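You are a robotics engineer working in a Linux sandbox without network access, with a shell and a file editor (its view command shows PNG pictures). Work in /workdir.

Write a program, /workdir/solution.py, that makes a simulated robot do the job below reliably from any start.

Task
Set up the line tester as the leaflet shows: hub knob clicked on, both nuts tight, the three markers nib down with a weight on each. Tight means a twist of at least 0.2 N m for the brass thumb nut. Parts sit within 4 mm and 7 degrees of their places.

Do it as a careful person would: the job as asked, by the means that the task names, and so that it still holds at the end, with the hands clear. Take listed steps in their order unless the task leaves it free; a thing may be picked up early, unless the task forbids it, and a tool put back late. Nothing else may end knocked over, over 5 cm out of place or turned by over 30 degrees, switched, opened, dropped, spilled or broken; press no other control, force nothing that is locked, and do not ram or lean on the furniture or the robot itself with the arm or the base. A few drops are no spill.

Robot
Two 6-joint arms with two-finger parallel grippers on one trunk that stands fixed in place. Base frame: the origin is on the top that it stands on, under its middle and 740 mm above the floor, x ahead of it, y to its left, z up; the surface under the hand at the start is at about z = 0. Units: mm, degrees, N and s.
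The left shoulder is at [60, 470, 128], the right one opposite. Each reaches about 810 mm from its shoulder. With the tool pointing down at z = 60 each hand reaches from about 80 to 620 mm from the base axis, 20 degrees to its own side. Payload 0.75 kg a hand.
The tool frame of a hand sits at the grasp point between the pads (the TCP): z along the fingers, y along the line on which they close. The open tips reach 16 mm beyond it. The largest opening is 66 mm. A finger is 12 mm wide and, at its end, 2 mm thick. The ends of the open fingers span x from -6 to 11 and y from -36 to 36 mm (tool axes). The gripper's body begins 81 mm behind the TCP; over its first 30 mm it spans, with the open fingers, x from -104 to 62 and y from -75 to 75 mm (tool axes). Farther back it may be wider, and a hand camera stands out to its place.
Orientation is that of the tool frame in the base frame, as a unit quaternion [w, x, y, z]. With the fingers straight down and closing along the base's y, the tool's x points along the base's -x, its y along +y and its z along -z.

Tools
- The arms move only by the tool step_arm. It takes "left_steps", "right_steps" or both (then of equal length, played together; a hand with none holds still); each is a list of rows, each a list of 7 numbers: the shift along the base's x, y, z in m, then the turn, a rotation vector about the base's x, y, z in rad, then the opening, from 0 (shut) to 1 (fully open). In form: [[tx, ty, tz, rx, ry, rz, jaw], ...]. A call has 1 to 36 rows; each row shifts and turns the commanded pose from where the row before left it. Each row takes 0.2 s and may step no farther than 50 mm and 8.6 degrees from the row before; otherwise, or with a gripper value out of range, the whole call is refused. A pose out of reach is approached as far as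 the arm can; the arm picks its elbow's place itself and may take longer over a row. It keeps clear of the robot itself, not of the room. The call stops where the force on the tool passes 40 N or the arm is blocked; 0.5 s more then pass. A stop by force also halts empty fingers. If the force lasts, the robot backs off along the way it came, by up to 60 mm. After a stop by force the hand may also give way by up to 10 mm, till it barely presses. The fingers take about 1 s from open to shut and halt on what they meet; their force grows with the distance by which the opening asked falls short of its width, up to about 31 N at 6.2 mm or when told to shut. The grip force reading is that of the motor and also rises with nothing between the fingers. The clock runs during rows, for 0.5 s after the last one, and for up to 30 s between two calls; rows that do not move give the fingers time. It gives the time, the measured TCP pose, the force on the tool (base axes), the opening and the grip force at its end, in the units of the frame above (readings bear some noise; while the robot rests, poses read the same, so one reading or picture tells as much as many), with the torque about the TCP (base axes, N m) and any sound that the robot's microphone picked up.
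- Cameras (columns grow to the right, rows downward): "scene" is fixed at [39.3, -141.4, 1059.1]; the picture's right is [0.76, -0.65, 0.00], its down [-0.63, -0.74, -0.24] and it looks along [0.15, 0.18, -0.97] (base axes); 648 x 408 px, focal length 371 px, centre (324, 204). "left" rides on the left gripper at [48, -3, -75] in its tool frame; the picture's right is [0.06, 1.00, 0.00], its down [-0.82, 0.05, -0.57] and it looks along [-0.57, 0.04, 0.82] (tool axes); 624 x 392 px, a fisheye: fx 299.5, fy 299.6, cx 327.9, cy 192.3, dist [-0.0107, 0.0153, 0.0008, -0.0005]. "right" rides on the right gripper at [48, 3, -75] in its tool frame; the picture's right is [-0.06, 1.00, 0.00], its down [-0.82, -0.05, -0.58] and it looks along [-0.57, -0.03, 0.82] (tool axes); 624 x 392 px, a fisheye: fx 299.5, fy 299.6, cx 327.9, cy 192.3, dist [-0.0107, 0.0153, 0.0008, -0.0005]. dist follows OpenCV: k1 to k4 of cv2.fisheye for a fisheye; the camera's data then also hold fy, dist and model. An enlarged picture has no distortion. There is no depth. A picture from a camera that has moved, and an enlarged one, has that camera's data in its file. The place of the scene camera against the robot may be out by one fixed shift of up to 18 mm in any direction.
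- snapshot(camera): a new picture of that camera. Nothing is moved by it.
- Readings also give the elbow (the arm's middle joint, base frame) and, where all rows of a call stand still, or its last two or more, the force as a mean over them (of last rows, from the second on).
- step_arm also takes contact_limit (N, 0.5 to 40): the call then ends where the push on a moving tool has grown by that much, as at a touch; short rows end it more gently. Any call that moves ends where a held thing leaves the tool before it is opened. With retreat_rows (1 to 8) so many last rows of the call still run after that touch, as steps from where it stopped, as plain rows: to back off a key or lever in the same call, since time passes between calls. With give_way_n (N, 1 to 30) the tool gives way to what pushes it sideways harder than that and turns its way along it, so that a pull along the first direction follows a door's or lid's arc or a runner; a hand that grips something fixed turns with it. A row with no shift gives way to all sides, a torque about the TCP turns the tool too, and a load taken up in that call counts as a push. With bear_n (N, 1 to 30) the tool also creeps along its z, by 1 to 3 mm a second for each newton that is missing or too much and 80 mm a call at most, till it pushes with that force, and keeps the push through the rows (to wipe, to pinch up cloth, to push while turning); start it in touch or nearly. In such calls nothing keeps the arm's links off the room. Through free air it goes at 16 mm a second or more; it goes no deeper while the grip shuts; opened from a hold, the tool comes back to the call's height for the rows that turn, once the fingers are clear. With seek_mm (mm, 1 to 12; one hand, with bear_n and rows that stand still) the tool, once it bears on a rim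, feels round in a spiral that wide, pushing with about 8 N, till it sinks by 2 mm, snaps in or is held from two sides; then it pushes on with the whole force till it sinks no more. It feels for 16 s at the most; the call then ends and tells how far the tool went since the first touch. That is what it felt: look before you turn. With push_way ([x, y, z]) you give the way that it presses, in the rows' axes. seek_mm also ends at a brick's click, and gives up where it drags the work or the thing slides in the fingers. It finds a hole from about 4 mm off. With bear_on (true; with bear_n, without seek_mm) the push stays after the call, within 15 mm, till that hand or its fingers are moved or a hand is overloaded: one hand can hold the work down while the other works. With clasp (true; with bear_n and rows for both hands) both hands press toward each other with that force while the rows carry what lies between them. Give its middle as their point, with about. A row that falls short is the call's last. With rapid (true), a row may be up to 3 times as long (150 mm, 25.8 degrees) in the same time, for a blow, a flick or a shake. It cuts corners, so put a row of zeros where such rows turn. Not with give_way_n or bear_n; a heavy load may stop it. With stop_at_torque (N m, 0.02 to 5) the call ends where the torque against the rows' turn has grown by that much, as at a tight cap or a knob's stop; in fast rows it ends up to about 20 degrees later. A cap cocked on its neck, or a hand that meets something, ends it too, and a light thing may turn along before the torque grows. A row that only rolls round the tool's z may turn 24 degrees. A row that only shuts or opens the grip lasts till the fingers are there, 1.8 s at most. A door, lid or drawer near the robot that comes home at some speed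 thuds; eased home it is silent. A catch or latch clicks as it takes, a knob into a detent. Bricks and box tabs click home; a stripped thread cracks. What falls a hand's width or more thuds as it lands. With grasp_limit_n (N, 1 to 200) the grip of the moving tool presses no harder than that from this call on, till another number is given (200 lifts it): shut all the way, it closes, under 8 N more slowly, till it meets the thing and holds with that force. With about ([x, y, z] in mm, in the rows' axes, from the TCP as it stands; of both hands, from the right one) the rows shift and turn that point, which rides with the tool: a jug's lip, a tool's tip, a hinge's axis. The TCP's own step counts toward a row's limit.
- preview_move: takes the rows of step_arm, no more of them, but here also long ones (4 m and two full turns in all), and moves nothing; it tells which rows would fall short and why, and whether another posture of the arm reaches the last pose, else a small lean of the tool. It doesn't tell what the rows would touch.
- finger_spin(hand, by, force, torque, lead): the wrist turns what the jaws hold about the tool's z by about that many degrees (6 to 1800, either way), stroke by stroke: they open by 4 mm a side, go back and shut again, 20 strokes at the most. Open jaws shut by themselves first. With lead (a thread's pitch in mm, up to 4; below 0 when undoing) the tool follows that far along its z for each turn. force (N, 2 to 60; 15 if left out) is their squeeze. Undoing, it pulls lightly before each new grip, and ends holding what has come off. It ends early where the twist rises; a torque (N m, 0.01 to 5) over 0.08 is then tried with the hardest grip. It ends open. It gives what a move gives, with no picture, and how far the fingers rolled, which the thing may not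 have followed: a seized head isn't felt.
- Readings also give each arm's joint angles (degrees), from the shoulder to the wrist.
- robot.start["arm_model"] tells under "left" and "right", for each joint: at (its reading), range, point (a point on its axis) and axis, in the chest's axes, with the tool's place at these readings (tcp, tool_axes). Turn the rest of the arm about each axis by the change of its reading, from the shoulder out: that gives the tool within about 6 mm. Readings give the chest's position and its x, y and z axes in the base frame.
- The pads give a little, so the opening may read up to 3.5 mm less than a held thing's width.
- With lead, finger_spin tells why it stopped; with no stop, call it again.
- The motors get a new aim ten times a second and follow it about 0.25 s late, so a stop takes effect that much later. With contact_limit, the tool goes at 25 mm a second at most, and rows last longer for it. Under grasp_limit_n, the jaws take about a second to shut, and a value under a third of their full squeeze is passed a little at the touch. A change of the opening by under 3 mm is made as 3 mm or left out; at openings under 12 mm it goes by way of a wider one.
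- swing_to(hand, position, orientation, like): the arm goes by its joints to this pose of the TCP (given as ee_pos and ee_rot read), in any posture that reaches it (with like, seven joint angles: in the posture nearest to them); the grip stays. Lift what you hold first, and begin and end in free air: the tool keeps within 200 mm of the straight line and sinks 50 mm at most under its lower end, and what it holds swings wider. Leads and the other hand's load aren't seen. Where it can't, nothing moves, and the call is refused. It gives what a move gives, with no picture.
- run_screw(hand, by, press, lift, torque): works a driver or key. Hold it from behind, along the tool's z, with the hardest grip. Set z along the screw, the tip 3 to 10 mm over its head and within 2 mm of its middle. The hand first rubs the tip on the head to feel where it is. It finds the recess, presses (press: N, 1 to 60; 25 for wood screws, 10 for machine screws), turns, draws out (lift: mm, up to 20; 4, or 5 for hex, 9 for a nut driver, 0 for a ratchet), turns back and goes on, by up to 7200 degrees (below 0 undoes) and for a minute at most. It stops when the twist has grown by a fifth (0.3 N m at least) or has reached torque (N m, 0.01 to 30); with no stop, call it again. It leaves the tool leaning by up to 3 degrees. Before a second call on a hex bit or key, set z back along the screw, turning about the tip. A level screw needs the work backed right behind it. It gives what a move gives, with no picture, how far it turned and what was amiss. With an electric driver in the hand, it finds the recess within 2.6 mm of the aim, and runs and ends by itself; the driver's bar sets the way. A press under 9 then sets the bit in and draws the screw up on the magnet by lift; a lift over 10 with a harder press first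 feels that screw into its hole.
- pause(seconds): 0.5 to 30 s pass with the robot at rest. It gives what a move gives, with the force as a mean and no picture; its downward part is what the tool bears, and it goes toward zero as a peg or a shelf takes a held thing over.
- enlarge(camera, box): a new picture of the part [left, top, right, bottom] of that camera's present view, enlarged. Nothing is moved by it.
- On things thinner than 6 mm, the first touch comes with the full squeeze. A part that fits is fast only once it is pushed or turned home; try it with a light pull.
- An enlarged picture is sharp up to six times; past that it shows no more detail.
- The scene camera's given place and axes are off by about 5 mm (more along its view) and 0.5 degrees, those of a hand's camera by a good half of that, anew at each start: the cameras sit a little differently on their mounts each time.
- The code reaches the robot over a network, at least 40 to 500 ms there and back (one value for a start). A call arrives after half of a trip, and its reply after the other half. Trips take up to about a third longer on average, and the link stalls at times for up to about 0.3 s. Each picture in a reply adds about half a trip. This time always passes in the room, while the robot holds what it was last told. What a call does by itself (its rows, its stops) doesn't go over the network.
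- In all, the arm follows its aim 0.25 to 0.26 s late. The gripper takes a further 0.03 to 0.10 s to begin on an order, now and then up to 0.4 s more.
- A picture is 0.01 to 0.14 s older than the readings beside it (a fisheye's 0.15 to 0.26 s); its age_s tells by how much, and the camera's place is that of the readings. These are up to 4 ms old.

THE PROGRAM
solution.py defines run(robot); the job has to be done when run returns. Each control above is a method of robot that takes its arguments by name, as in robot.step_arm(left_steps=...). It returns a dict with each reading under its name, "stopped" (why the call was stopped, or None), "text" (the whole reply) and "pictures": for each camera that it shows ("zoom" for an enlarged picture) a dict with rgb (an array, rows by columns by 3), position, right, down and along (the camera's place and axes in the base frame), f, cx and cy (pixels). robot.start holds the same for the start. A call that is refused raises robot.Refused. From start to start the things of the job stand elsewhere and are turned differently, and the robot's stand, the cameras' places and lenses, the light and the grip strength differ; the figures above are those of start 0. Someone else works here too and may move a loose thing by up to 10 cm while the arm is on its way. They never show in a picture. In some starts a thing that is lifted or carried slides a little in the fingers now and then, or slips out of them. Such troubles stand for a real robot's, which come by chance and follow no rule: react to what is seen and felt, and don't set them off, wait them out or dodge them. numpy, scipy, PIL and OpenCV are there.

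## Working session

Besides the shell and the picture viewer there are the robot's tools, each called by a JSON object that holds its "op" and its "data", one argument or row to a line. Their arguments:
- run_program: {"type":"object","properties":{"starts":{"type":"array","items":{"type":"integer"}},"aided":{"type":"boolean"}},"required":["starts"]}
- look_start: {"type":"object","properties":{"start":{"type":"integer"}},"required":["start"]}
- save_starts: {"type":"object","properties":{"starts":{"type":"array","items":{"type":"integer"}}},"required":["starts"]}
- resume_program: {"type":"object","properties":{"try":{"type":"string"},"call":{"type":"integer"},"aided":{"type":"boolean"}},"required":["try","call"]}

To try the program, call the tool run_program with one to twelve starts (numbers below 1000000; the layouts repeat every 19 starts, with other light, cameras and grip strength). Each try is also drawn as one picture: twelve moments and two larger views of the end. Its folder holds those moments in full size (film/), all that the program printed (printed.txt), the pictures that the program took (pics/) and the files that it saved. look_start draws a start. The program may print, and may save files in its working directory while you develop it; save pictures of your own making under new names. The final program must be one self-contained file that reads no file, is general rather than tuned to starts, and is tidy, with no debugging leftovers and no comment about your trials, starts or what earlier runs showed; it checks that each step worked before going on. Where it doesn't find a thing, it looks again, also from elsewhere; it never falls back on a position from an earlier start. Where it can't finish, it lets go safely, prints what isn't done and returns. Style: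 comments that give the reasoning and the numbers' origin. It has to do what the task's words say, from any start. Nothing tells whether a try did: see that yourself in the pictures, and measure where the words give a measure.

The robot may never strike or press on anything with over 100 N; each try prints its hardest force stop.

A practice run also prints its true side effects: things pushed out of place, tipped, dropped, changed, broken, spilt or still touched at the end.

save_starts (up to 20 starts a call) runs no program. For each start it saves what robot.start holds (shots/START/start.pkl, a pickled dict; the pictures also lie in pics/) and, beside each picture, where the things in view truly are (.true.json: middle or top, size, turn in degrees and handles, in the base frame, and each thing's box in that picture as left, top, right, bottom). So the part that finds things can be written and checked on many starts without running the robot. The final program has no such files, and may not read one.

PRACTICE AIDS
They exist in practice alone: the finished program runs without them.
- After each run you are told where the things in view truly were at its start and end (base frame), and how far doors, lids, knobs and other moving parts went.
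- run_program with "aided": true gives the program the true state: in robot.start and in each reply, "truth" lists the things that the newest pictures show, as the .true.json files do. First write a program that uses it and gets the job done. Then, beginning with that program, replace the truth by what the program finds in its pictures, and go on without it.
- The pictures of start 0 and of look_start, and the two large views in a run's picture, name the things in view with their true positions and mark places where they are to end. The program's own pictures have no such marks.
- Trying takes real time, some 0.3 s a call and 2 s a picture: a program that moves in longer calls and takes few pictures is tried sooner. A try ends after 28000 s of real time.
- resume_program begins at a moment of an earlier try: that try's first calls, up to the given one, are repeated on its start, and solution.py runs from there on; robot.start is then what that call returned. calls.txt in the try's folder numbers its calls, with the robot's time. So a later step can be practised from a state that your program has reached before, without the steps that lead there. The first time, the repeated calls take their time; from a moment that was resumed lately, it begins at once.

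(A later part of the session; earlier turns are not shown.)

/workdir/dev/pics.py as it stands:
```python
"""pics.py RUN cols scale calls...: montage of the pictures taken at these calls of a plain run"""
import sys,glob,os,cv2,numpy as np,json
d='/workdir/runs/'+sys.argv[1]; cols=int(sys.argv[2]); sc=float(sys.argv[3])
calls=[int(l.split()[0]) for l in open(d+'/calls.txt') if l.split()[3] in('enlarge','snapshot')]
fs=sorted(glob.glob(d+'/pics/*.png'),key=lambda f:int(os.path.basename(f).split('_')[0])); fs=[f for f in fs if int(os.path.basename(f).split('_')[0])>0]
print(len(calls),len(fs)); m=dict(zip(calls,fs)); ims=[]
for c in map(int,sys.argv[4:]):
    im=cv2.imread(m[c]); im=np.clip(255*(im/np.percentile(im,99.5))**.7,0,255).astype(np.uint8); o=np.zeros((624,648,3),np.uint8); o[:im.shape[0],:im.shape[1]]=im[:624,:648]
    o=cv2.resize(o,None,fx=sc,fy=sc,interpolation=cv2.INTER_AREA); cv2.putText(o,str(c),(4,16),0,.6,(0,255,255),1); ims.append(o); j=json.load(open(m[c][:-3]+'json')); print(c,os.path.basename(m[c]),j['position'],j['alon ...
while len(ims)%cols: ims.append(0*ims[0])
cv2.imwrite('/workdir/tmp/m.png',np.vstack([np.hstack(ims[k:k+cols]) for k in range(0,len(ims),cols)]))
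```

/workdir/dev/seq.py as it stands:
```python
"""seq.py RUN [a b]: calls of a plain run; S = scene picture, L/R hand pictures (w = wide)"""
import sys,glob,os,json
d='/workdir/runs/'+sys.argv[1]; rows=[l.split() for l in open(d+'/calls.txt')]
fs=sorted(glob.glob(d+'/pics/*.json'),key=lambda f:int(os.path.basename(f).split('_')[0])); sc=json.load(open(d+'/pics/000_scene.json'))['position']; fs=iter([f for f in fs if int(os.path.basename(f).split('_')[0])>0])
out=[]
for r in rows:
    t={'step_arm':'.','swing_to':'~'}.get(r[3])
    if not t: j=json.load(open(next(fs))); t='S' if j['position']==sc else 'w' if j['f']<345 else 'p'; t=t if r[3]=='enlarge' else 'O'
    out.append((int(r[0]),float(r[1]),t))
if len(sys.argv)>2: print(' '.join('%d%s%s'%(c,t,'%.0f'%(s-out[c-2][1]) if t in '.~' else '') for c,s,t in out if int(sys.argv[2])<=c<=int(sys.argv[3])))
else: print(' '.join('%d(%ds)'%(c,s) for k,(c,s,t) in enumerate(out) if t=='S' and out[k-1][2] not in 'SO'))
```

```bash
cd /workdir
ls runs/034_start45 runs/034_start45/film; ls runs/034_start45/pics | wc -l; python3 dev/seq.py 034_start45 0 420 | fold -w 200
```

```text
runs/034_start45:
calls.txt
film
film.png
pics
printed.txt
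solution.py

runs/034_start45/film:
00_0s.png
01_61s.png
02_120s.png
03_293s.png
04_464s.png
05_725s.png
06_983s.png
07_1198s.png
08_1475s.png
09_1962s.png
10_2312s.png
11_2514s.png
2082
1~-2513 2.6 3~1 4.7 5O 6.15 7.2 8p 9.2 10p 11w 12p 13p 14p 15.4 16w 17p 18p 19p 20.4 21w 22p 23p 24p 25.3 26w 27p 28p 29p 30.5 31w 32p 33p 34p 35.6 36w 37p 38p 39p 40.8 41.1 42w 43p 44p 45p 46.8 47.6 
48.2 49p 50.2 51p 52w 53p 54p 55p 56.4 57w 58p 59p 60p 61.3 62w 63p 64p 65p 66.5 67w 68p 69p 70p 71.5 72w 73p 74p 75p 76.5 77w 78p 79p 80p 81.5 82w 83p 84p 85p 86.6 87O 88S 89S 90S 91S 92.32 93w 94p 9
5.8 96.6 97w 98p 99.8 100.2 101w 102p 103.12 104.8 105w 106p 107.2 108.2 109.1 110.1 111.2 112p 113.8 114.6 115w 116p 117.4 118.2 119.1 120.2 121p 122.10 123.2 124.8 125.1 126w 127p 128.3 129.2 130.2 
131.1 132.1 133.2 134p 135.7 136w 137p 138.3 139.2 140.2 141.2 142.1 143.1 144.2 145p 146.3 147w 148.7 149w 150w 151.2 152.3 153.2 154.1 155.2 156w 157.8 158.2 159w 160w 161.2 162.2 163.2 164.2 165.2 
166.1 167.1 168.3 169w 170.8 171.1 172~3 173.8 174.1 175w 176p 177.2 178.2 179.8 180.1 181~3 182.1 183S 184.8 185w 186p 187p 188p 189.3 190w 191p 192p 193p 194.4 195w 196p 197p 198p 199.2 200w 201p 20
2p 203p 204.4 205w 206p 207p 208p 209.4 210w 211p 212p 213p 214.5 215w 216p 217p 218p 219.5 220.6 221w 222p 223p 224p 225.3 226w 227p 228p 229p 230.4 231w 232p 233p 234p 235.3 236w 237p 238p 239p 240.
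6 241w 242p 243p 244p 245.8 246.1 247w 248p 249p 250p 251.4 252w 253p 254p 255p 256.5 257O 258S 259S 260S 261S 262.35 263w 264p 265.8 266.6 267w 268p 269.8 270.2 271w 272p 273.6 274.7 275w 276p 277.8 
278.2 279w 280p 281.6 282w 283p 284.8 285w 286p 287p 288p 289.6 290w 291p 292p 293p 294.6 295w 296p 297p 298p 299.4 300w 301p 302p 303p 304.6 305w 306p 307p 308p 309.2 310~1 311.8 312.1 313S 314.7 315
w 316p 317.8 318.1 319w 320p 321.6 322w 323p 324.6 325.8 326w 327p 328p 329p 330.3 331w 332p 333p 334p 335.5 336w 337p 338p 339p 340.4 341w 342p 343p 344p 345.5 346w 347p 348p 349p 350.5 351w 352p 353
p 354p 355.3 356w 357p 358p 359p 360.7 361.6 362w 363p 364p 365p 366.4 367w 368p 369p 370p 371.5 372w 373p 374p 375p 376.6 377w 378p 379p 380p 381.8 382w 383p 384p 385p 386.4 387w 388p 389p 390p 391.7
 392w 393p 394p 395p 396.8 397O 398S 399S 400S 401S 402.38 403w 404p 405.8 406.6 407w 408p 409.8 410.2 411w 412p 413.10 414.3 415w 416p 417.8 418.1 419w 420p
```

View /workdir/runs/034_start45/film.png

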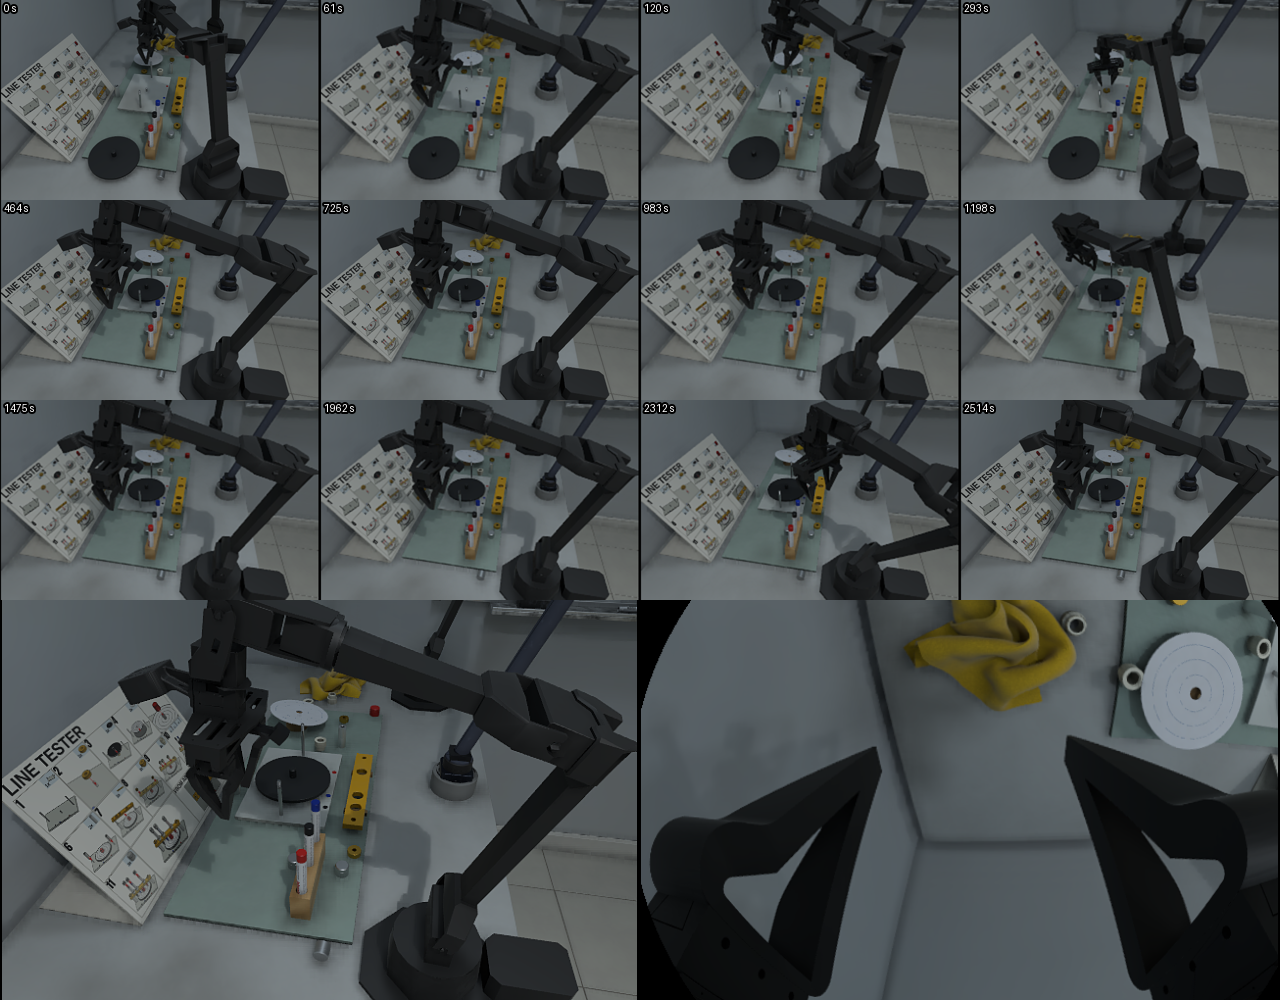

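```bash
cd /workdir && python3 dev/pics.py 034_start45 3 0.7 147 149 150 156 159 160 169 175 176; sed -n 144,184p runs/034_start45/calls.txt | tr '\n' ';'
```

```text
1038 1038
147 173_zoom.png [333.5, 112.0, 189.0] [0.2932, -0.5063, -0.811]
149 175_zoom.png [345.6, 430.7, 149.4] [0.573, 0.0217, -0.8192]
150 176_zoom.png [345.6, 430.7, 149.4] [0.573, 0.0217, -0.8192]
156 183_zoom.png [341.2, 429.1, 143.7] [0.5623, 0.014, -0.8268]
159 186_zoom.png [334.2, 110.4, 163.4] [0.2894, -0.5088, -0.8108]
160 187_zoom.png [334.2, 110.4, 163.4] [0.2894, -0.5088, -0.8108]
169 197_zoom.png [331.8, 112.6, 166.1] [0.2887, -0.5013, -0.8157]
175 204_zoom.png [532.6, -356.8, 113.1] [-0.7753, 0.5226, -0.3546]
176 205_zoom.png [532.6, -356.8, 113.1] [-0.7753, 0.5226, -0.3546]
144 292.9 s step_arm;145 293.1 s enlarge;146 296.1 s step_arm;147 296.2 s enlarge;148 302.8 s step_arm;149 302.9 s enlarge;150 303.0 s enlarge;151 305.5 s step_arm;152 308.1 s step_arm;153 309.7 s step_arm;154 310.9 s step_arm;155 313.4 s step_arm;156 313.5 s enlarge;157 321.7 s step_arm;158 323.9 s step_arm;159 324.0 s enlarge;160 324.2 s enlarge;161 326.7 s step_arm;162 329.1 s step_arm;163 331.6 s step_arm;164 334.0 s step_arm;165 335.6 s step_arm;166 337.0 s step_arm;167 338.2 s step_arm;168 340.8 s step_arm;169 340.9 s enlarge;170 348.5 s step_arm;171 349.9 s step_arm;172 353.2 s swing_to;173 361.1 s step_arm;174 362.1 s step_arm;175 362.2 s enlarge;176 362.5 s enlarge;177 364.6 s step_arm;178 366.8 s step_arm;179 374.6 s step_arm;180 375.6 s step_arm;181 378.9 s swing_to;182 380.3 s step_arm;183 380.4 s enlarge;184 388.0 s step_arm;
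```

View /workdir/tmp/m.png

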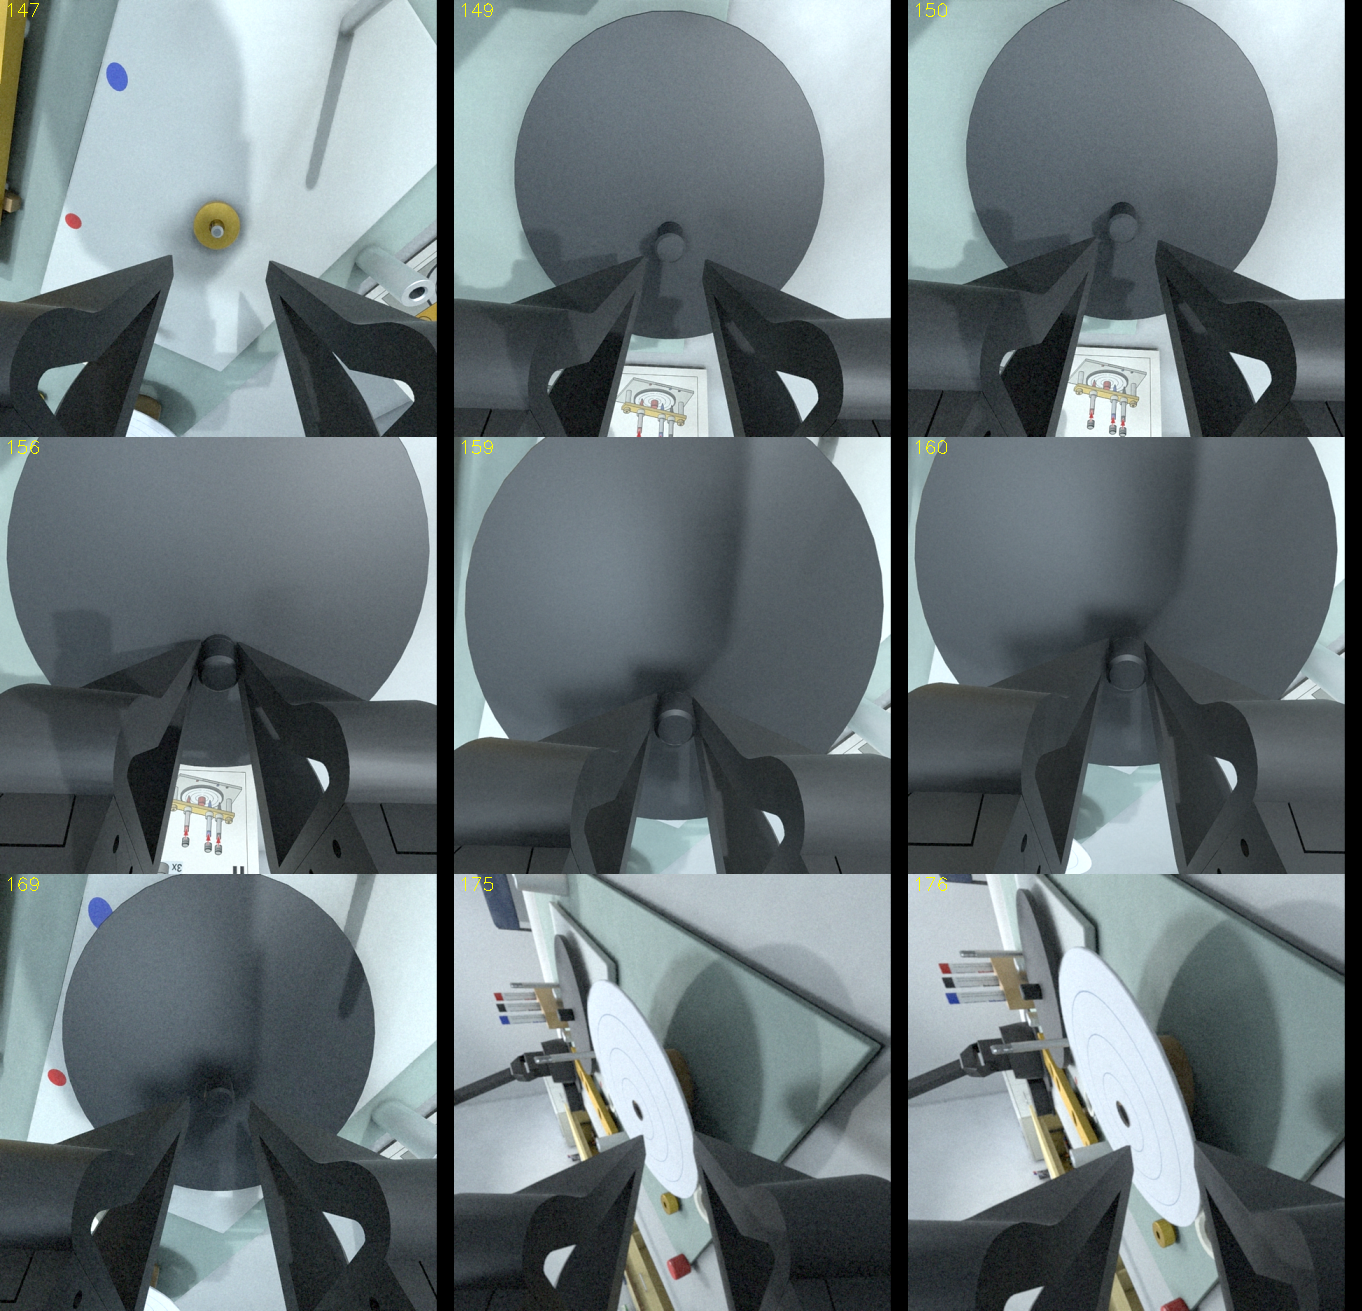

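```bash
cd /workdir && ls runs | grep -E "start(7|26|45)$"; python3 dev/pics.py 034_start45 4 0.55 11 16 21 26 31 36 42 88 89 90 93 147
```

```text
010_start7
020_start26
021_start7
023_start26
034_start45
1038 1038
11 014_zoom.png [199.0, -81.6, 330.5] [0.2085, 0.4877, -0.8478]
16 020_zoom.png [234.5, -238.9, 355.5] [0.348, 0.4028, -0.8466]
21 026_zoom.png [308.7, -235.0, 354.2] [-0.3369, 0.409, -0.848]
26 031_zoom.png [267.3, -124.6, 355.0] [-0.4285, 0.3109, -0.8484]
31 037_zoom.png [382.1, -399.8, 354.7] [-0.0798, 0.525, -0.8473]
36 043_zoom.png [557.4, -393.0, 304.8] [-0.2533, 0.7892, -0.5594]
42 050_zoom.png [347.7, -109.3, 352.9] [0.4076, -0.338, -0.8483]
88 103_zoom.png [147.4, 869.9, 652.0] [0.1369, -0.764, -0.6306]
89 104_zoom.png [147.4, 869.9, 652.0] [0.1369, -0.764, -0.6306]
90 105_zoom.png [147.4, 869.9, 652.0] [0.1369, -0.764, -0.6306]
93 109_zoom.png [243.5, 603.7, 177.2] [0.0082, -0.8913, -0.4534]
147 173_zoom.png [333.5, 112.0, 189.0] [0.2932, -0.5063, -0.811]
```

View /workdir/tmp/m.png

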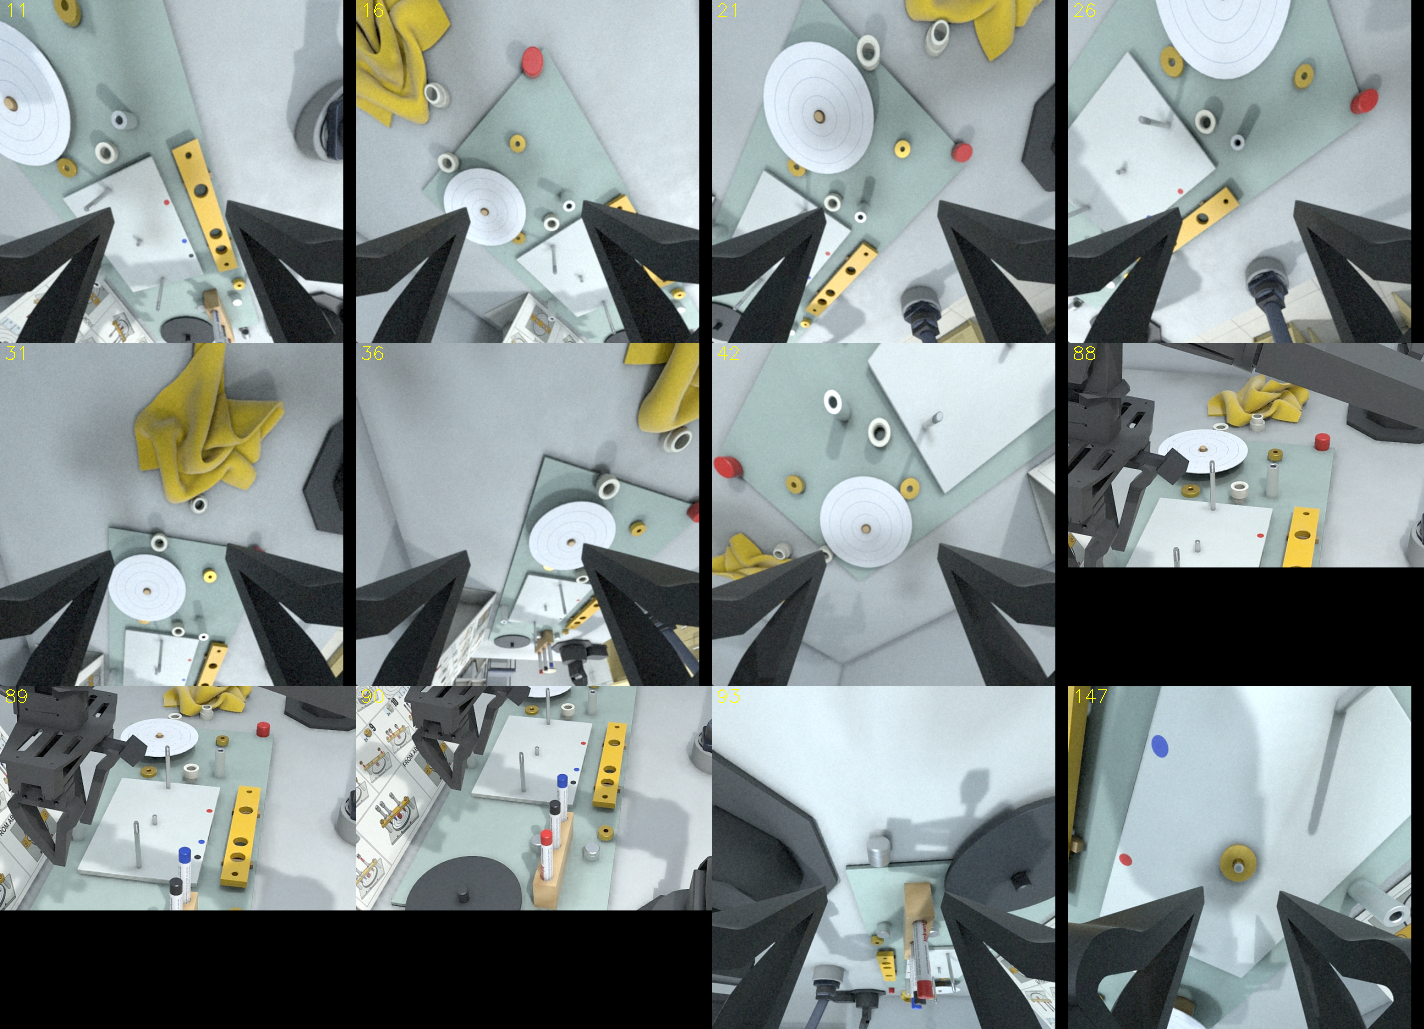

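```bash
cd /workdir && cat src/30_kit.py src/60_plan.py src/48_search.py
```

```text
# ---------------------------------------------------------------------------
# The kit. Its sizes were measured in close-ups, to about 0.3 mm. The tester's frame lies on the
# bench under the spindle, with the coloured dots toward -x. A part's frame lies in the middle of
# its foot, with z up as the leaflet has it mounted.
# ---------------------------------------------------------------------------

BOARD_TOP, PLATE_TOP, SPINDLE_TOP, POST_TOP = 9, 21, 41, 109
POSTS, DOT_X = (-114, 114), -86
HOLES = (34, -55, 74)  # loaded in this order the turntable stays level; two weights on one side tip it
STAND_RADIUS = 30
BLOCK_HOLES = [(-91, y, 13) for y in (215, 275, 335)]
PITCH, THREAD = 1.25, 7.6  # M8; a nut slides down its post to this far over the bridge

BOARD = Body([Box((-179.7, -380, 0), (139.7, 380, BOARD_TOP))])
PLATE = Body([Box((-94.6, -134.7, BOARD_TOP), (94.6, 134.7, PLATE_TOP)),
              Drum(4, PLATE_TOP, SPINDLE_TOP, (0, 1.5), foot_seen=False),
              *[Drum(4, PLATE_TOP, POST_TOP, (0, 1), (0, y), foot_seen=False) for y in POSTS],
              *[Mark(5.3, PLATE_TOP, at=(DOT_X, y)) for y in HOLES]])
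HOLDERS = [Body([Box((-107, 198, BOARD_TOP), (-73, 352, 64), seen=False)]),  # the markers' block
           Body([Drum(STAND_RADIUS, BOARD_TOP, 39, at=(50, -270), seen=False),  # the card's stand and its peg
                 Drum(6, 39, 47, at=(50, -270), seen=False)]),
           Body([Box((-176, y - 7, BOARD_TOP), (-124, y + 7, 19), seen=False) for y in (-70, 70)])]  # bridge rests
CLOTH = [(28, -444), (8, -444), (-45, -492), (-45, -640), (15, -700), (100, -560), (85, -482)]
KEEP_OFF = [Body([Hull([(x, y, z) for x, y in CLOTH for z in (0, 15)] + [*circle(50, 50, 8, (15, -550))[0]]),
                  Box((-110, -645, 0), (-45, -484, 30), seen=False)]),
            Body([Hull([(x, y, z) for x, z in ((163, 0), (298, 282), (330, 0)) for y in (-20, 412)])])]  # leaflet

# How a part may be found resting: (tilt of its axis in degrees, height over what is under it,
# number of headings to try). 26 degrees is a part with one side on the board's edge.
STANDS = [(0, 0, 1)]
TUMBLES = [(0, 0, 1), (26, 0, 8), (90, 0, 16), (180, 0, 1)]


class Kind(Body):
    """A sort of part. It is gripped across width, at one of the heights in grips."""

    def __init__(self, name, colour, shapes, width, grips, stances, seldom=(), count=1):
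        super().__init__(shapes)
        self.name, self.colour, self.count = name, colour, count
        self.width, self.grips, self.stances, self.seldom = width, grips, stances, seldom
        self.height, self.middle = self.corners[:, 2].max(), self.middle * Z
        self.kind, self.mounted, self.evidence = self, False, 0.0


RING = Kind('bearing ring', 'yellow', [Drum(16, 0, 8), Mark(4.5, 8, 1, 1), Mark(4.5, 0, -1, 1)],
            32, (8, 9.5), [(0, 0, 1), (26, 0, 12)], [(50, 0, 12), (90, 0, 16)])
TURNTABLE = Kind('turntable', 'grey', [Drum(85, 0, 8), Drum(8, 8, 30, (0, 1.5), foot_seen=False)],
                 16, (19,), STANDS, [(5, 0, 12), (10, 0, 12)])
CARD = Kind('card', 'grey', [Drum(80, 0, 2), Mark(8.75, 2)],
            2, (), [(0, 30, 1)], [(0, 0, 1), (8, 0, 12), (16, 0, 12)])
KNOB = Kind('hub knob', 'red', [Drum(14, 0, 24, (0, 1.5)), Mark(8.2, 0, -1, 1)], 28, (14,), TUMBLES)
SLEEVE = Kind('sleeve', 'grey', [Drum(10, 0, 58, side=0.7), Mark(4.5, 58, 1, 1), Mark(4.5, 0, -1, 1)],
              20, (44, 30), [(0, 0, 1), (90, 0, 15)], [(78, 0, 24)], count=2)
BRIDGE = Kind('bridge', 'yellow', [Box((-20, -130, 0), (20, 130, 12)),
                                   *[Mark(11.9, 12, 1, 1, (0, y)) for y in HOLES],
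                                   *[Mark(4.75, 12, 1, 1, (0, y)) for y in POSTS]],
              40, (5,), [(0, 10, 1)], [(0, 0, 120), (0, 10, 120)])
NUT = Kind('nut', 'yellow', [Drum(12.75, 4, 15.2), Drum(8.2, 0, 4), Mark(4.3, 15.2), Mark(4.3, 0, -1)],
           26, (10, 13, 6.5), TUMBLES, [(38, 0, 12)], count=2)
BUSH = Kind('bush', 'grey', [Drum(15, 12, 28), Drum(11.5, 0, 12), Mark(8.5, 28, 1, 2), Mark(8.5, 0, -1)],
            30, (23, 20, 16), TUMBLES, count=3)
MARKERS = {colour: Kind(name + ' marker', colour,
                        [Drum(8, 122, 138, (0, 1)), Drum(8, 18, 122), Drum(3, 0, 18, seen=False)],
                        16, (120,), [(0, 4, 1)], [(90, 0, 60), (82, 0, 60)])
           for name, colour in (('black', 'grey'), ('blue', 'blue'), ('red', 'red'))}
WEIGHT = Kind('weight', 'grey', [Drum(12.5, 13.6, 22, (0, 1.5), side=FAINT), Drum(12.5, 0, 13.6, side=FAINT),
                                 Mark(8.4, 0, -1, 1)], 25, (12,), TUMBLES, count=3)
FLAT = [TURNTABLE, CARD, BRIDGE]  # others may come to lie on these
SMALL = [RING, KNOB, SLEEVE, NUT, BUSH, *MARKERS.values(), WEIGHT]


def span(part, hold):
    """A part's size between the pads, which may hold it by its sides or by its ends."""
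    return part.height if abs(hold[1, 2]) > 0.7 else part.width


@functools.lru_cache(None)
def surface(kind):
    """Points all over a part, near enough to each other that no post passes between them."""
    axes = (np.linspace(a, b, int((b - a) / 7) + 2) for a, b in zip(kind.corners.min(0), kind.corners.max(0)))
    grid = np.array(list(itertools.product(*axes)))
    return np.vstack([kind.corners, grid[kind.distance(grid) < 0.1]])
# ---------------------------------------------------------------------------
# Planning: which hand takes a part, how, and where it is set down in between.
# ---------------------------------------------------------------------------

SPARE = 10  # the jaws open this much wider than a part: five times the hand's error on each side
# The card is wider than the jaws, so it is pinched 7 mm inside its rim. The jaws come on at one
# opening, and let it down onto the turntable at another, the widest that clears the turntable.
CARD_GRIP, CARD_TAKE, CARD_LEAVE = 73, 22, 40


@functools.lru_cache(None)
def holds(kind):
    """Poses of a part in the tool's frame: its axis crosses the pads, at every 10 degrees from straight above on.

    A small part that lies where its sides are out of reach can still be had by its ends; the
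    fingertips then go past its hole, to 2.5 mm from its far side.
    """
    spins = (90, -90) if kind is BRIDGE else (0,)
    deep = np.r_[PAD[:2], TIP[2] + 2.5 - kind.width / 2]
    endwise = [pose(deep, rot(side * 90 * DEG * X)) @ pose(-kind.middle) for side in (-1, 1) if kind.size < 40]
    return [pose(PAD * (Z if kind is NUT and not pitch else 1), ry((180 + pitch) * DEG) @ rz(spin * DEG))
            @ shift(z=-grip) for pitch in range(0, 360, 10) for grip in kind.grips for spin in spins] + endwise


def suits(hand, kind, hold):
    """Whether a part can be mounted in a hold.

    A nut is spun about the tool's z. A weight must find its marker by sight alone, so the camera
    has to look down within 46 degrees.
    """
    return hold is holds(NUT)[0] if kind is NUT else kind is not WEIGHT or (inv(hold) @ hand.mount)[2, 2] < -0.69


def rim_grip(side, pitch=0):
    """The tool's pose on the card's rim, pointing at its middle, with the camera on one side."""
    return pose((-CARD_GRIP, 0, 1), ry((90 + pitch) * DEG) @ rz(side * 90 * DEG)) @ pose(-PAD)


def backward(tool):
    """The level direction in which a slanting tool is drawn back."""
    return -unit(tool[:3, 2] * [1, 1, 0])


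class Planner:
    def __init__(self, bench):
        self.bench = bench
        self.failed = []  # tool poses at which something went wrong

    def reach(self, hand, tools, near, slack=0):
        """The cost of keeping near the joints' stops or a failed pose along these poses, and their postures."""
        postures = []
        for tool in tools:
            near = hand.calibration.joints_for(tool, near, 1)
            postures.append(near)
            if hand.kinematics.room(near) < 3 - slack:
                return np.inf, None
        room = min(map(hand.kinematics.room, postures))
        shunned = sum(np.exp(-length(difference(tools[0], T) / (50, 50, 150, 0.5, 0.5, 0.5)) ** 2) for T in self.failed)
        return 4 * np.exp(-room / 6) + 0.1 * (abs(near[3]) + abs(near[5])) + 3 * shunned, postures

    def squeeze(self, hand, q, offsets, opening, obstacles, slack):
        """The cost of coming near to things, with the hand in a posture and shifted from there."""
        points, room = hand.skin(q, opening)
        points, room = np.vstack([points + offset for offset in offsets]), np.tile(room, len(offsets))
        gaps = self.bench.gaps(points, room, obstacles)
        return 3 * np.exp(-gaps / 2.5).sum() if gaps.min() > 0.4 - slack else np.inf

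    def roomiest(self, hand, options, *setting):
        """The cost and tool pose of the best option: (cost so far, posture, tool pose, offsets on its way in)."""
        best = np.inf, None
        for cost, q, tool, offsets in sorted(options, key=lambda option: option[0]):
            if cost + 0.4 < best[0] and cost + self.squeeze(hand, q, offsets[:1], *setting) < best[0]:
                cost += self.squeeze(hand, q, offsets, *setting)
                best = min(best, (cost, tool), key=lambda entry: entry[0])
        return best

    def station(self, hand, part, T, hold, rise, slack=0):
        """The best turn about a part's axis from which to hold it at T: the cost and the tool's pose.

        slack (mm, and degrees at the joints) is given up once the part is held, since no hold is quite as planned.
        """
        options = []
        for spin in range(0, 1 if part.kind is BRIDGE else 360, 15):
            tool = T @ pose(axes=rz(spin * DEG)) @ inv(hold)
            if tool[2, 2] < 0.04 * slack - 0.42 and abs(tool[2, 1]) < 0.3 + 0.05 * slack:
                cost, postures = self.reach(hand, (tool, shift(z=rise) @ tool), hand.REST, slack)
                # A steep tool is steadier, and a camera that looks down sees more of the board.
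                cost += 2.5 * (1 + tool[2, 2]) + 3 * abs(tool[2, 1]) + 3 * abs(hold[1, 2])
                cost += 1 + (tool @ hand.mount)[2, 2]
                if postures:
                    options.append((cost, postures[0], tool, np.outer((0, 14, 30), Z)))
        obstacles = self.bench.things(part) + self.bench.furniture + [part.at(T)]
        return self.roomiest(hand, options, min(OPEN, span(part, hold) + SPARE), obstacles, slack)

    def card_station(self, hand, T, grips, opening, left_out, slack=0):
        """The best side from which to hold the card at T, in one of these grips."""
        options = []
        for heading, (rank, grip) in itertools.product(range(0, 360, 6), enumerate(grips)):
            tool = T @ pose(axes=rz(heading * DEG)) @ grip
            back = backward(tool)
            offsets = [-3 * Z, 15 * back, 30 * back, 25 * Z]
            cost, postures = self.reach(hand, (tool, pose(30 * back) @ tool, shift(z=70) @ tool), hand.LEVEL, slack)
            if postures:
                options.append((cost + 1.2 * rank, postures[0], tool, offsets))
        obstacles = [body for body in self.bench.things() + self.bench.furniture if body not in left_out]
        return self.roomiest(hand, options, opening, obstacles, slack)

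    def card_place(self, hand, seat, hold, left_out, slack=0):
        """The fingers' rail reaches 75 mm under the card, so the card goes on tilted, far rim first."""
        grips = [pose((0, 0, 80 * np.sin(tilt * DEG)), ry(tilt * DEG)) @ inv(hold) for tilt in (10.5, 12, 13.5, 15)]
        return self.card_station(hand, seat, grips, CARD_LEAVE, left_out, slack)

    def card_leg(self, card, seat, left_out=()):
        """Cost, hand, hold and the tool's pose at the pick."""
        legs = []
        for hand, side in itertools.product(self.bench.hands, (-1, 1)):
            grips, hold = [rim_grip(side, pitch) for pitch in (14, 24, 28, 32, 36)], inv(rim_grip(side))
            cost, tool = self.card_station(hand, card.T, grips, CARD_TAKE, [card, *left_out])
            if tool is not None:
                legs.append((cost + self.card_place(hand, seat, hold, [card, *left_out])[0], hand, hold, tool))
        return min(legs, key=lambda leg: leg[0], default=(np.inf,))

    def stations(self, part, T, rise, slack=0, mounting=False):
        """For each hand and hold with which a part can be had at T, the cost and the tool's pose."""
        found = {(hand, k): self.station(hand, part, T, hold, rise, slack) for hand in self.bench.hands
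                 for k, hold in enumerate(holds(part.kind)) if not mounting or suits(hand, part.kind, hold)}
        return {key: entry for key, entry in found.items() if entry[1] is not None}

    def free_spots(self, part, wishes):
        """For each wished point, a level and roomy place near it."""
        bench = self.bench
        spots = apply(bench.frame, list(itertools.product(range(-240, 130, 12), range(-432, 433, 12), [0])))
        rim = circle(part.size + 10, 0, 8)[0]
        around = np.array([bench.heights(spots + step, bench.landmarks + bench.holders[:len(HOLDERS)]) for step in rim])
        spots = (spots + around[0][:, None] * Z)[(np.ptp(around, axis=0) < 1) & (around[0] < BOARD_TOP + 1)]
        room = np.min([body.distance(spots + 15 * Z) for body in bench.things(part)[2:] + bench.furniture[1:]], axis=0)
        spots, room = spots[room > part.size + 10], np.minimum(room[room > part.size + 10], 55 + part.size)
        best = {np.argmax(room - 0.2 * np.linalg.norm(spots - wish, axis=1)) for wish in wishes if len(spots)}
        return spots[list(best)]

    def free_places(self, part, lying):
        """Poses in which a part could be set down, near where it is or where both arms reach."""
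        stances = [] if part.kind in MARKERS.values() else [(0, 0)]
        stances += [(90, heading) for heading in range(0, 360, 45) if lying]
        wishes = [part.centre, *(np.array([260, y, 0]) for y in (0, -110, 110))]
        return [resting(part.kind, tilt * DEG, heading * DEG, spot)
                for spot in self.free_spots(part, wishes) for tilt, heading in stances]

    def first_leg(self, part, seat, rise, slack=0):
        """Cost, hand, hold, the tool's pose at the pick, and the part's next place on its way to the seat.

        A part that neither hand can take there in one hold is set down on the way, standing or
        lying, and taken anew: that passes it to the other hand, or turns it over.
        """
        toppled = bool(part.T[2, 2] < 0.5)
        starts = [part.T] + [end_for_end(part).T] * (part.kind in (RING, SLEEVE) and toppled)
        picks = [self.stations(part, T, self.bench.rise(part), slack) for T in starts]
        onward = [(0, seat, self.stations(part, seat, rise, slack, mounting=True))]

        def best_leg(*places):
            legs = [(4 + rest + cost + there[key][0], key[0], holds(part.kind)[key[1]], tool, T)
                    for stations in places for rest, T, there in onward
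                    for key, (cost, tool) in stations.items() if key in there]
            return min(legs, key=lambda leg: leg[0], default=(np.inf,))

        easiest = min((cost for stations in picks for cost, _ in stations.values()), default=np.inf)
        if best_leg(*picks)[0] > 10 + easiest:
            stops = [(T, self.stations(part, T, 35)) for T in self.free_places(part, toppled)]
            for _ in range(2):
                onward = onward[:1] + [(best_leg(stations)[0], T, stations) for T, stations in stops]
        return best_leg(*picks)
# ---------------------------------------------------------------------------
# Finding parts: every kind is tried in every stance on every 3 mm of the bench, in all pictures
# at once; the best places are then fitted.
# ---------------------------------------------------------------------------

CELL = 3


@functools.lru_cache(None)
def outlines(kind):
    """48 edge points and tangents all round a part, seen from 0, 10, ... 180 degrees off its axis."""
    table = np.zeros((19, 2, 48, 3))
    for k in range(19):
        axes = ry(k * 10 * DEG * (kind is not BRIDGE))
        points, tangents = kind.edges(kind.middle + 500 * axes[:, 2], 0.003)
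        down, right, _ = ((points - kind.middle) @ axes).T
        order = np.argsort(np.arctan2(down + right, down - right))
        boldness = np.cumsum(np.linalg.norm(tangents[order], axis=1))
        pick = order[np.searchsorted(boldness, (np.arange(48) + 0.5) / 48 * boldness[-1])]
        table[k] = points[pick] - kind.middle, tangents[pick]
    return table


def resting(kind, tilt, heading, point=(0, 0, 0)):
    """The pose of a part that rests with its middle over a point of a level surface."""
    T = pose(axes=rz(heading) @ ry(tilt)) @ pose(-kind.middle)
    return pose(point - apply(T, kind.corners)[:, 2].min() * Z) @ T


def stance_scores(view, parts, cells, shown):
    """How well each of the parts, moved from the origin to each cell, fits the picture's edges."""
    scale = view.f / np.median((cells[shown] - view.eye) @ view.T[:3, 2])
    maps = edge_maps(view, max(2, 0.8 * CELL * scale))
    # Print and folds have edges everywhere, so only what stands out from its surroundings counts.
    maps -= cv2.GaussianBlur(maps.mean(0), (0, 0), 8 * scale)
    maps = np.pad(maps * 100, ((0, 0), (250, 250), (250, 250))).astype(np.int8)
    strides = np.array([1, maps.shape[2]])
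    own, centres = np.array([part.T[:3, :3].T for part in parts]), np.array([part.centre for part in parts])
    tables = np.array([outlines(part.kind) for part in parts])
    turned = np.array([part.kind is not BRIDGE for part in parts])[:, None, None]
    scores = np.zeros((*shown.shape, len(parts)), np.float32)
    for i, j in itertools.product(range(0, shown.shape[0], 12), range(0, shown.shape[1], 12)):
        tile = np.s_[i:i + 12, j:j + 12]  # within these 36 mm a part looks the same
        spots = cells[tile][shown[tile]]
        if len(spots):
            middle = spots.mean(0)
            sight = unit(view.eye - middle - centres)
            across = unit(np.cross(own[:, 2], sight))
            axes = np.where(turned, np.stack([np.cross(across, own[:, 2]), across, own[:, 2]], 1), own)
            off_axis = np.round(np.arccos((sight * own[:, 2]).sum(1)) / (10 * DEG)).astype(int)
            edges = tables[np.arange(len(parts)), off_axis] @ axes[:, None]
            pixels, normals = view.normals(edges[:, 0] + centres[:, None] + middle, edges[:, 1])
            offsets = np.round(pixels - view.project(middle + centres)[:, None]).astype(int) @ strides
            offsets += direction(normals) * maps[0].size
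            starts = (np.round(view.project(spots[:, None] + centres)).astype(int) + 250) @ strides
            sides = maps.take(offsets.T[:, None] + starts, mode='clip').reshape(4, 12, *starts.shape).sum(1, np.int16)
            # The roots favour a part that shows on all four sides over one long edge that fits well.
            scores[tile][shown[tile]] = np.sqrt(np.maximum(sides, 0)).mean(0) ** 2 / 1200
    return scores


def likely_parts(views, parts, cells, shown, apart):
    """The best few places for each kind and tilt among parts, each with the views that show it."""
    scores = sum(stance_scores(view, parts, cells, mask) for view, mask in zip(views, shown) if mask.any())
    scores /= np.sum(shown, axis=0)[..., None] + 0.5
    groups = [(part.kind, round(part.T[2, 2], 2)) for part in parts]
    for group in dict.fromkeys(groups):
        index = np.flatnonzero([each == group for each in groups])
        best = scores[..., index].max(2)
        peaks = np.argwhere((best == ndimage.maximum_filter(best, 2 * apart // CELL + 1)) & (best > 0.1))
        left = 1 + 3 * group[0].count
        for i, j in sorted(peaks, key=lambda peak: -best[tuple(peak)])[:60]:
            seen_in = [view for view, mask in zip(views, shown) if mask[i, j]]
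            part = parts[index[scores[i, j, index].argmax()]]
            part = part.at(pose(cells[i, j]) @ part.T)
            if has_colour(part, seen_in):
                yield part, seen_in
                left -= 1
            if not left:
                break


def end_for_end(part):
    return part.at(part.T @ twist(np.r_[0, 0, 0, np.pi * (Z if part.kind is BRIDGE else X)], part.middle))


def look_alikes(part):
    """The turns of a part that have much the same outline: a lying weight's is nearly a square."""
    count = 1 if abs(part.T[2, 2]) > 0.3 and part.kind is not BRIDGE else 4 if part.kind in (WEIGHT, KNOB, BUSH) else 2
    return [part.at(twist(np.r_[0, 0, 0, 2 * np.pi * k / count * Z], part.centre) @ part.T) for k in range(count)]


def has_colour(part, views):
    corners = part.solids[0].hulls[0]
    points = apply(part.T, 0.7 * corners + 0.3 * corners.mean(0))
    votes = [view.colour(points[shown]) for view in views if (shown := view.shows(points)).mean() > 0.45]
    if part.kind in MARKERS.values():  # glare can turn any cap grey, but nothing turns the black one red or blue
        votes = [vote for vote in votes if vote in ('red', 'blue')] or votes
    return bool(votes) and 2 * votes.count(part.colour) >= len(votes)


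def fit_part(part, views, others, moves, blur, slack=0.4):
    """Moves a part onto its edges in the pictures. Its outline changes as it turns, hence twice."""
    for width in (blur, min(blur, 5 * slack)):
        sights = [(view, *visible_edges(view, [part], others, spacing=5, margin=0.7)) for view in views]
        fit = Fit(sights, moves, part.centre, width, slack * (len(views) > 1))
        part.T = fit.motion @ part.T
    return fit


def refit(part, view, others, moves):
    """Fits a part in one close-up: from where it is believed to be, else from the best of many starts."""
    believed, about = part.T, part.centre
    points, tangents = visible_edges(view, [part], others, spacing=12)
    fits = [(0, fit_part(part, [view], others, moves, 3), part.T)]
    if fits[0][1].share < 0.8 and len(points):
        # Half of the starts only shift the part, since that is the likelier error.
        amounts = np.random.default_rng(0).normal(size=(3000, len(moves)))
        amounts[::2, 3:] = 0
        motions, surprise = amounts @ moves, 0.004 * (amounts ** 2).sum(1)
        moved = points + motions[:, None, :3] + np.cross(motions[:, None, 3:], points - about)
        scores = edge_scores(view, edge_maps(view, 4), view.project(moved), view.normals(points, tangents)[1])
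        for k in np.argsort(surprise - np.average(scores, 1, np.linalg.norm(tangents, axis=1)))[:4]:
            part.T = twist(motions[k], about) @ believed
            fits.append((0.02 + surprise[k], fit_part(part, [view], others, moves, 3), part.T))
    # Edges that a shift hides behind a finger count as missed.
    least = max(fits[0][1].count, 1)
    _, fit, part.T = max(fits, key=lambda entry: entry[1].hits.sum() / max(entry[1].count, least) - entry[0])
    return fit


def leeway(part, mm):
    """How a resting part may differ from where it is believed to be."""
    axis = part.T[:3, 2]
    if abs(axis[2]) < 0.05:
        turns = [8 * Z, 0.5 * np.cross(axis, Z)]
    elif abs(axis[2]) < 0.997:
        turns = [*(7 * part.T[:3, :2].T)]
    else:
        turns = [*(part.T[:3, :2].T * (1.5 if part.kind in MARKERS.values() else 0.2))]
    return freedom([mm * X, mm * Y, 1.3 * Z], np.array(turns + [2 * Z] * (part.kind is BRIDGE)) * DEG)
```

```bash
cd /workdir && python3 dev/pics.py 034_start45 3 0.7 105 106 112 115 121 126 190 195 258
```

```text
1038 1038
105 124_zoom.png [409.6, -155.4, 132.5] [0.0051, 0.623, -0.7822]
106 125_zoom.png [409.6, -155.4, 132.5] [0.0051, 0.623, -0.7822]
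112 132_zoom.png [407.9, -153.3, 129.9] [-0.0029, 0.6105, -0.792]
115 136_zoom.png [108.2, 63.2, 118.3] [0.1413, 0.5721, -0.808]
121 143_zoom.png [106.1, 46.1, 121.2] [0.1547, 0.5715, -0.8059]
126 149_zoom.png [115.1, 141.7, 119.1] [0.0237, -0.5927, -0.8051]
190 220_zoom.png [315.7, -111.8, 334.7] [0.3589, 0.6104, -0.706]
195 226_zoom.png [371.2, -173.5, 349.0] [-0.3975, 0.4386, -0.806]
258 291_zoom.png [147.4, 869.9, 652.0] [0.1369, -0.764, -0.6306]
```

View /workdir/tmp/m.png

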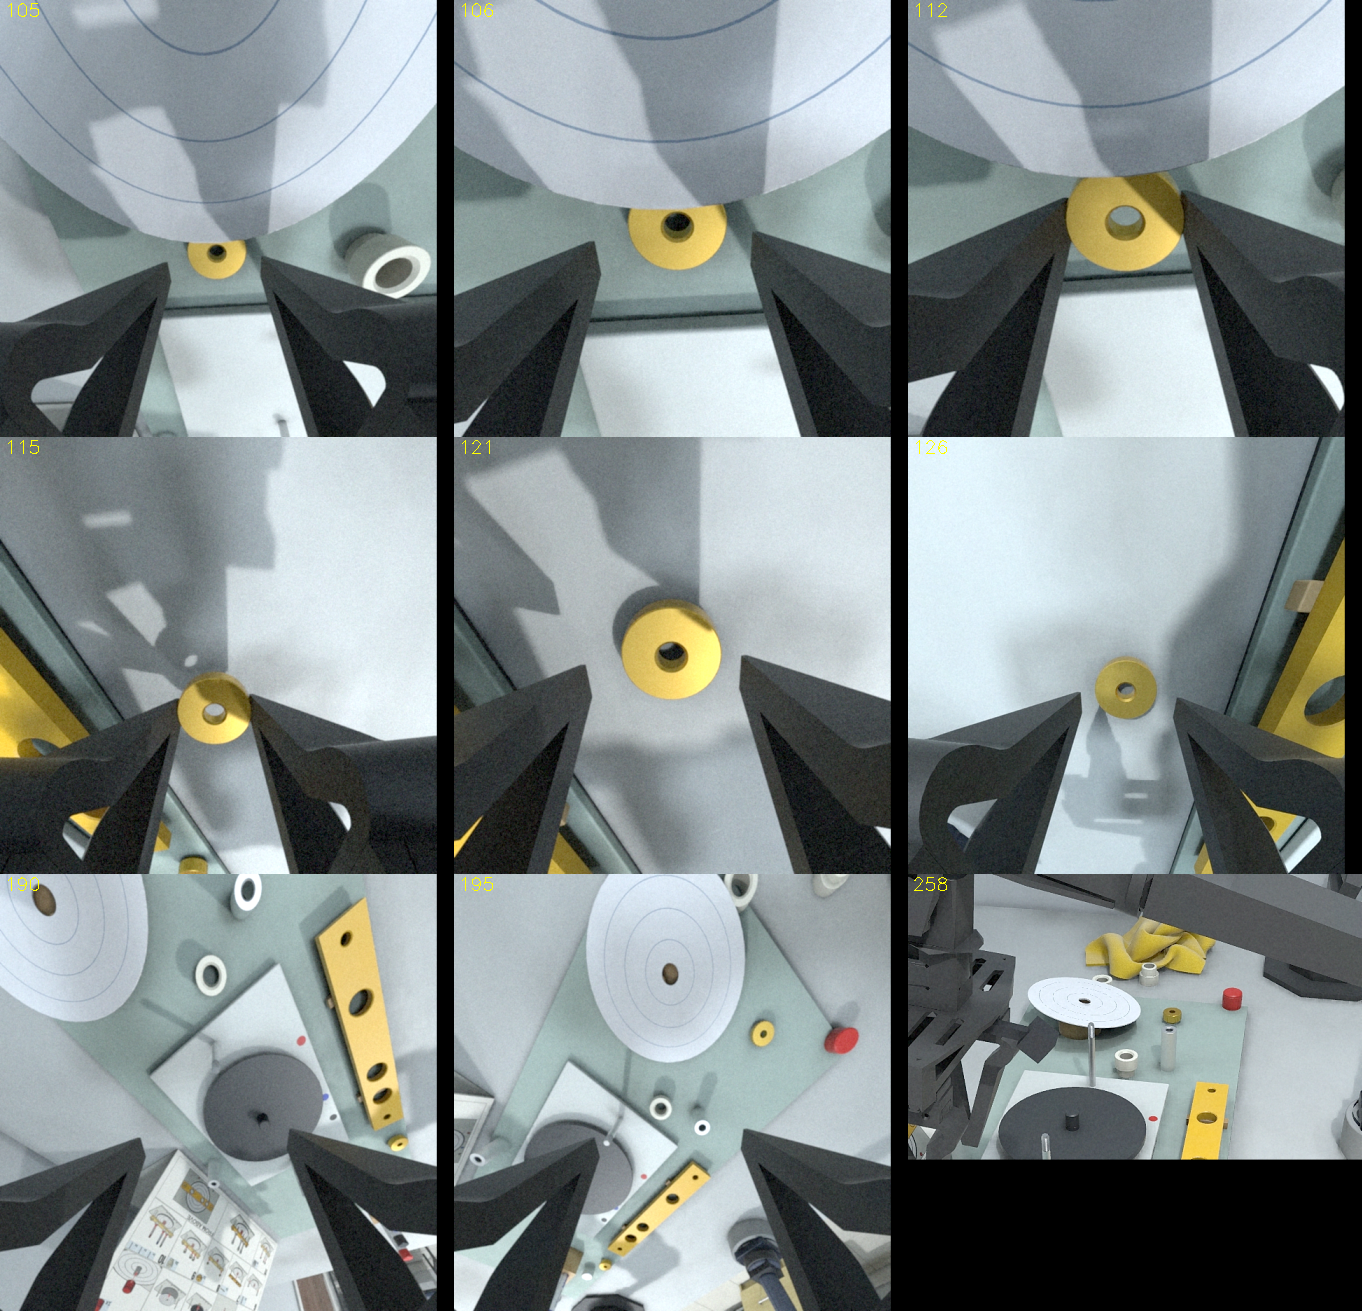

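```bash
cd /workdir && python3 dev/pics.py 034_start45 4 0.55 285 290 295 300 305 36 42 31; grep -h -i "card" runs/*/printed.txt | grep -i trouble | sort | uniq -c; grep -h -i "blocked" runs/*/printed.txt | cut -c1-200 | sort | uniq -c; ls shots | head -30; ls shots/7 shots/7/pics
```

```text
1038 1038
285 321_zoom.png [211.0, -96.2, 330.4] [0.1537, 0.515, -0.8432]
290 326_zoom.png [466.3, -334.9, 354.4] [0.4873, 0.232, -0.8419]
295 331_zoom.png [442.8, -490.0, 350.6] [0.0428, 0.5914, -0.8053]
300 336_zoom.png [373.3, -277.8, 351.3] [-0.3026, 0.5096, -0.8054]
305 341_zoom.png [94.0, -258.9, 355.4] [-0.5893, 0.0617, -0.8055]
36 043_zoom.png [557.4, -393.0, 304.8] [-0.2533, 0.7892, -0.5594]
42 050_zoom.png [347.7, -109.3, 352.9] [0.4076, -0.338, -0.8483]
31 037_zoom.png [382.1, -399.8, 354.7] [-0.0798, 0.525, -0.8473]
      5 Trouble: no card is to be seen.
      2 Trouble: the card does not go over the hub.
      2 Trouble: the card is not where it was.
      1 Trouble: the right arm stopped: stopped in row 3 (right hand): the arm was blocked (upper arm on something outside); the commanded pose is now the measured one.
      1 Trouble: the right arm stopped: stopped in row 8 (right hand): the arm was blocked (upper arm on something outside); the commanded pose is now the measured one.
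0
1
10
11
12
13
14
15
16
17
18
2
3
4
5
6
7
8
9
shots/7:
pics
start.pkl

shots/7/pics:
000_left.json
000_left.png
000_right.json
000_right.png
000_scene.json
000_scene.png
```

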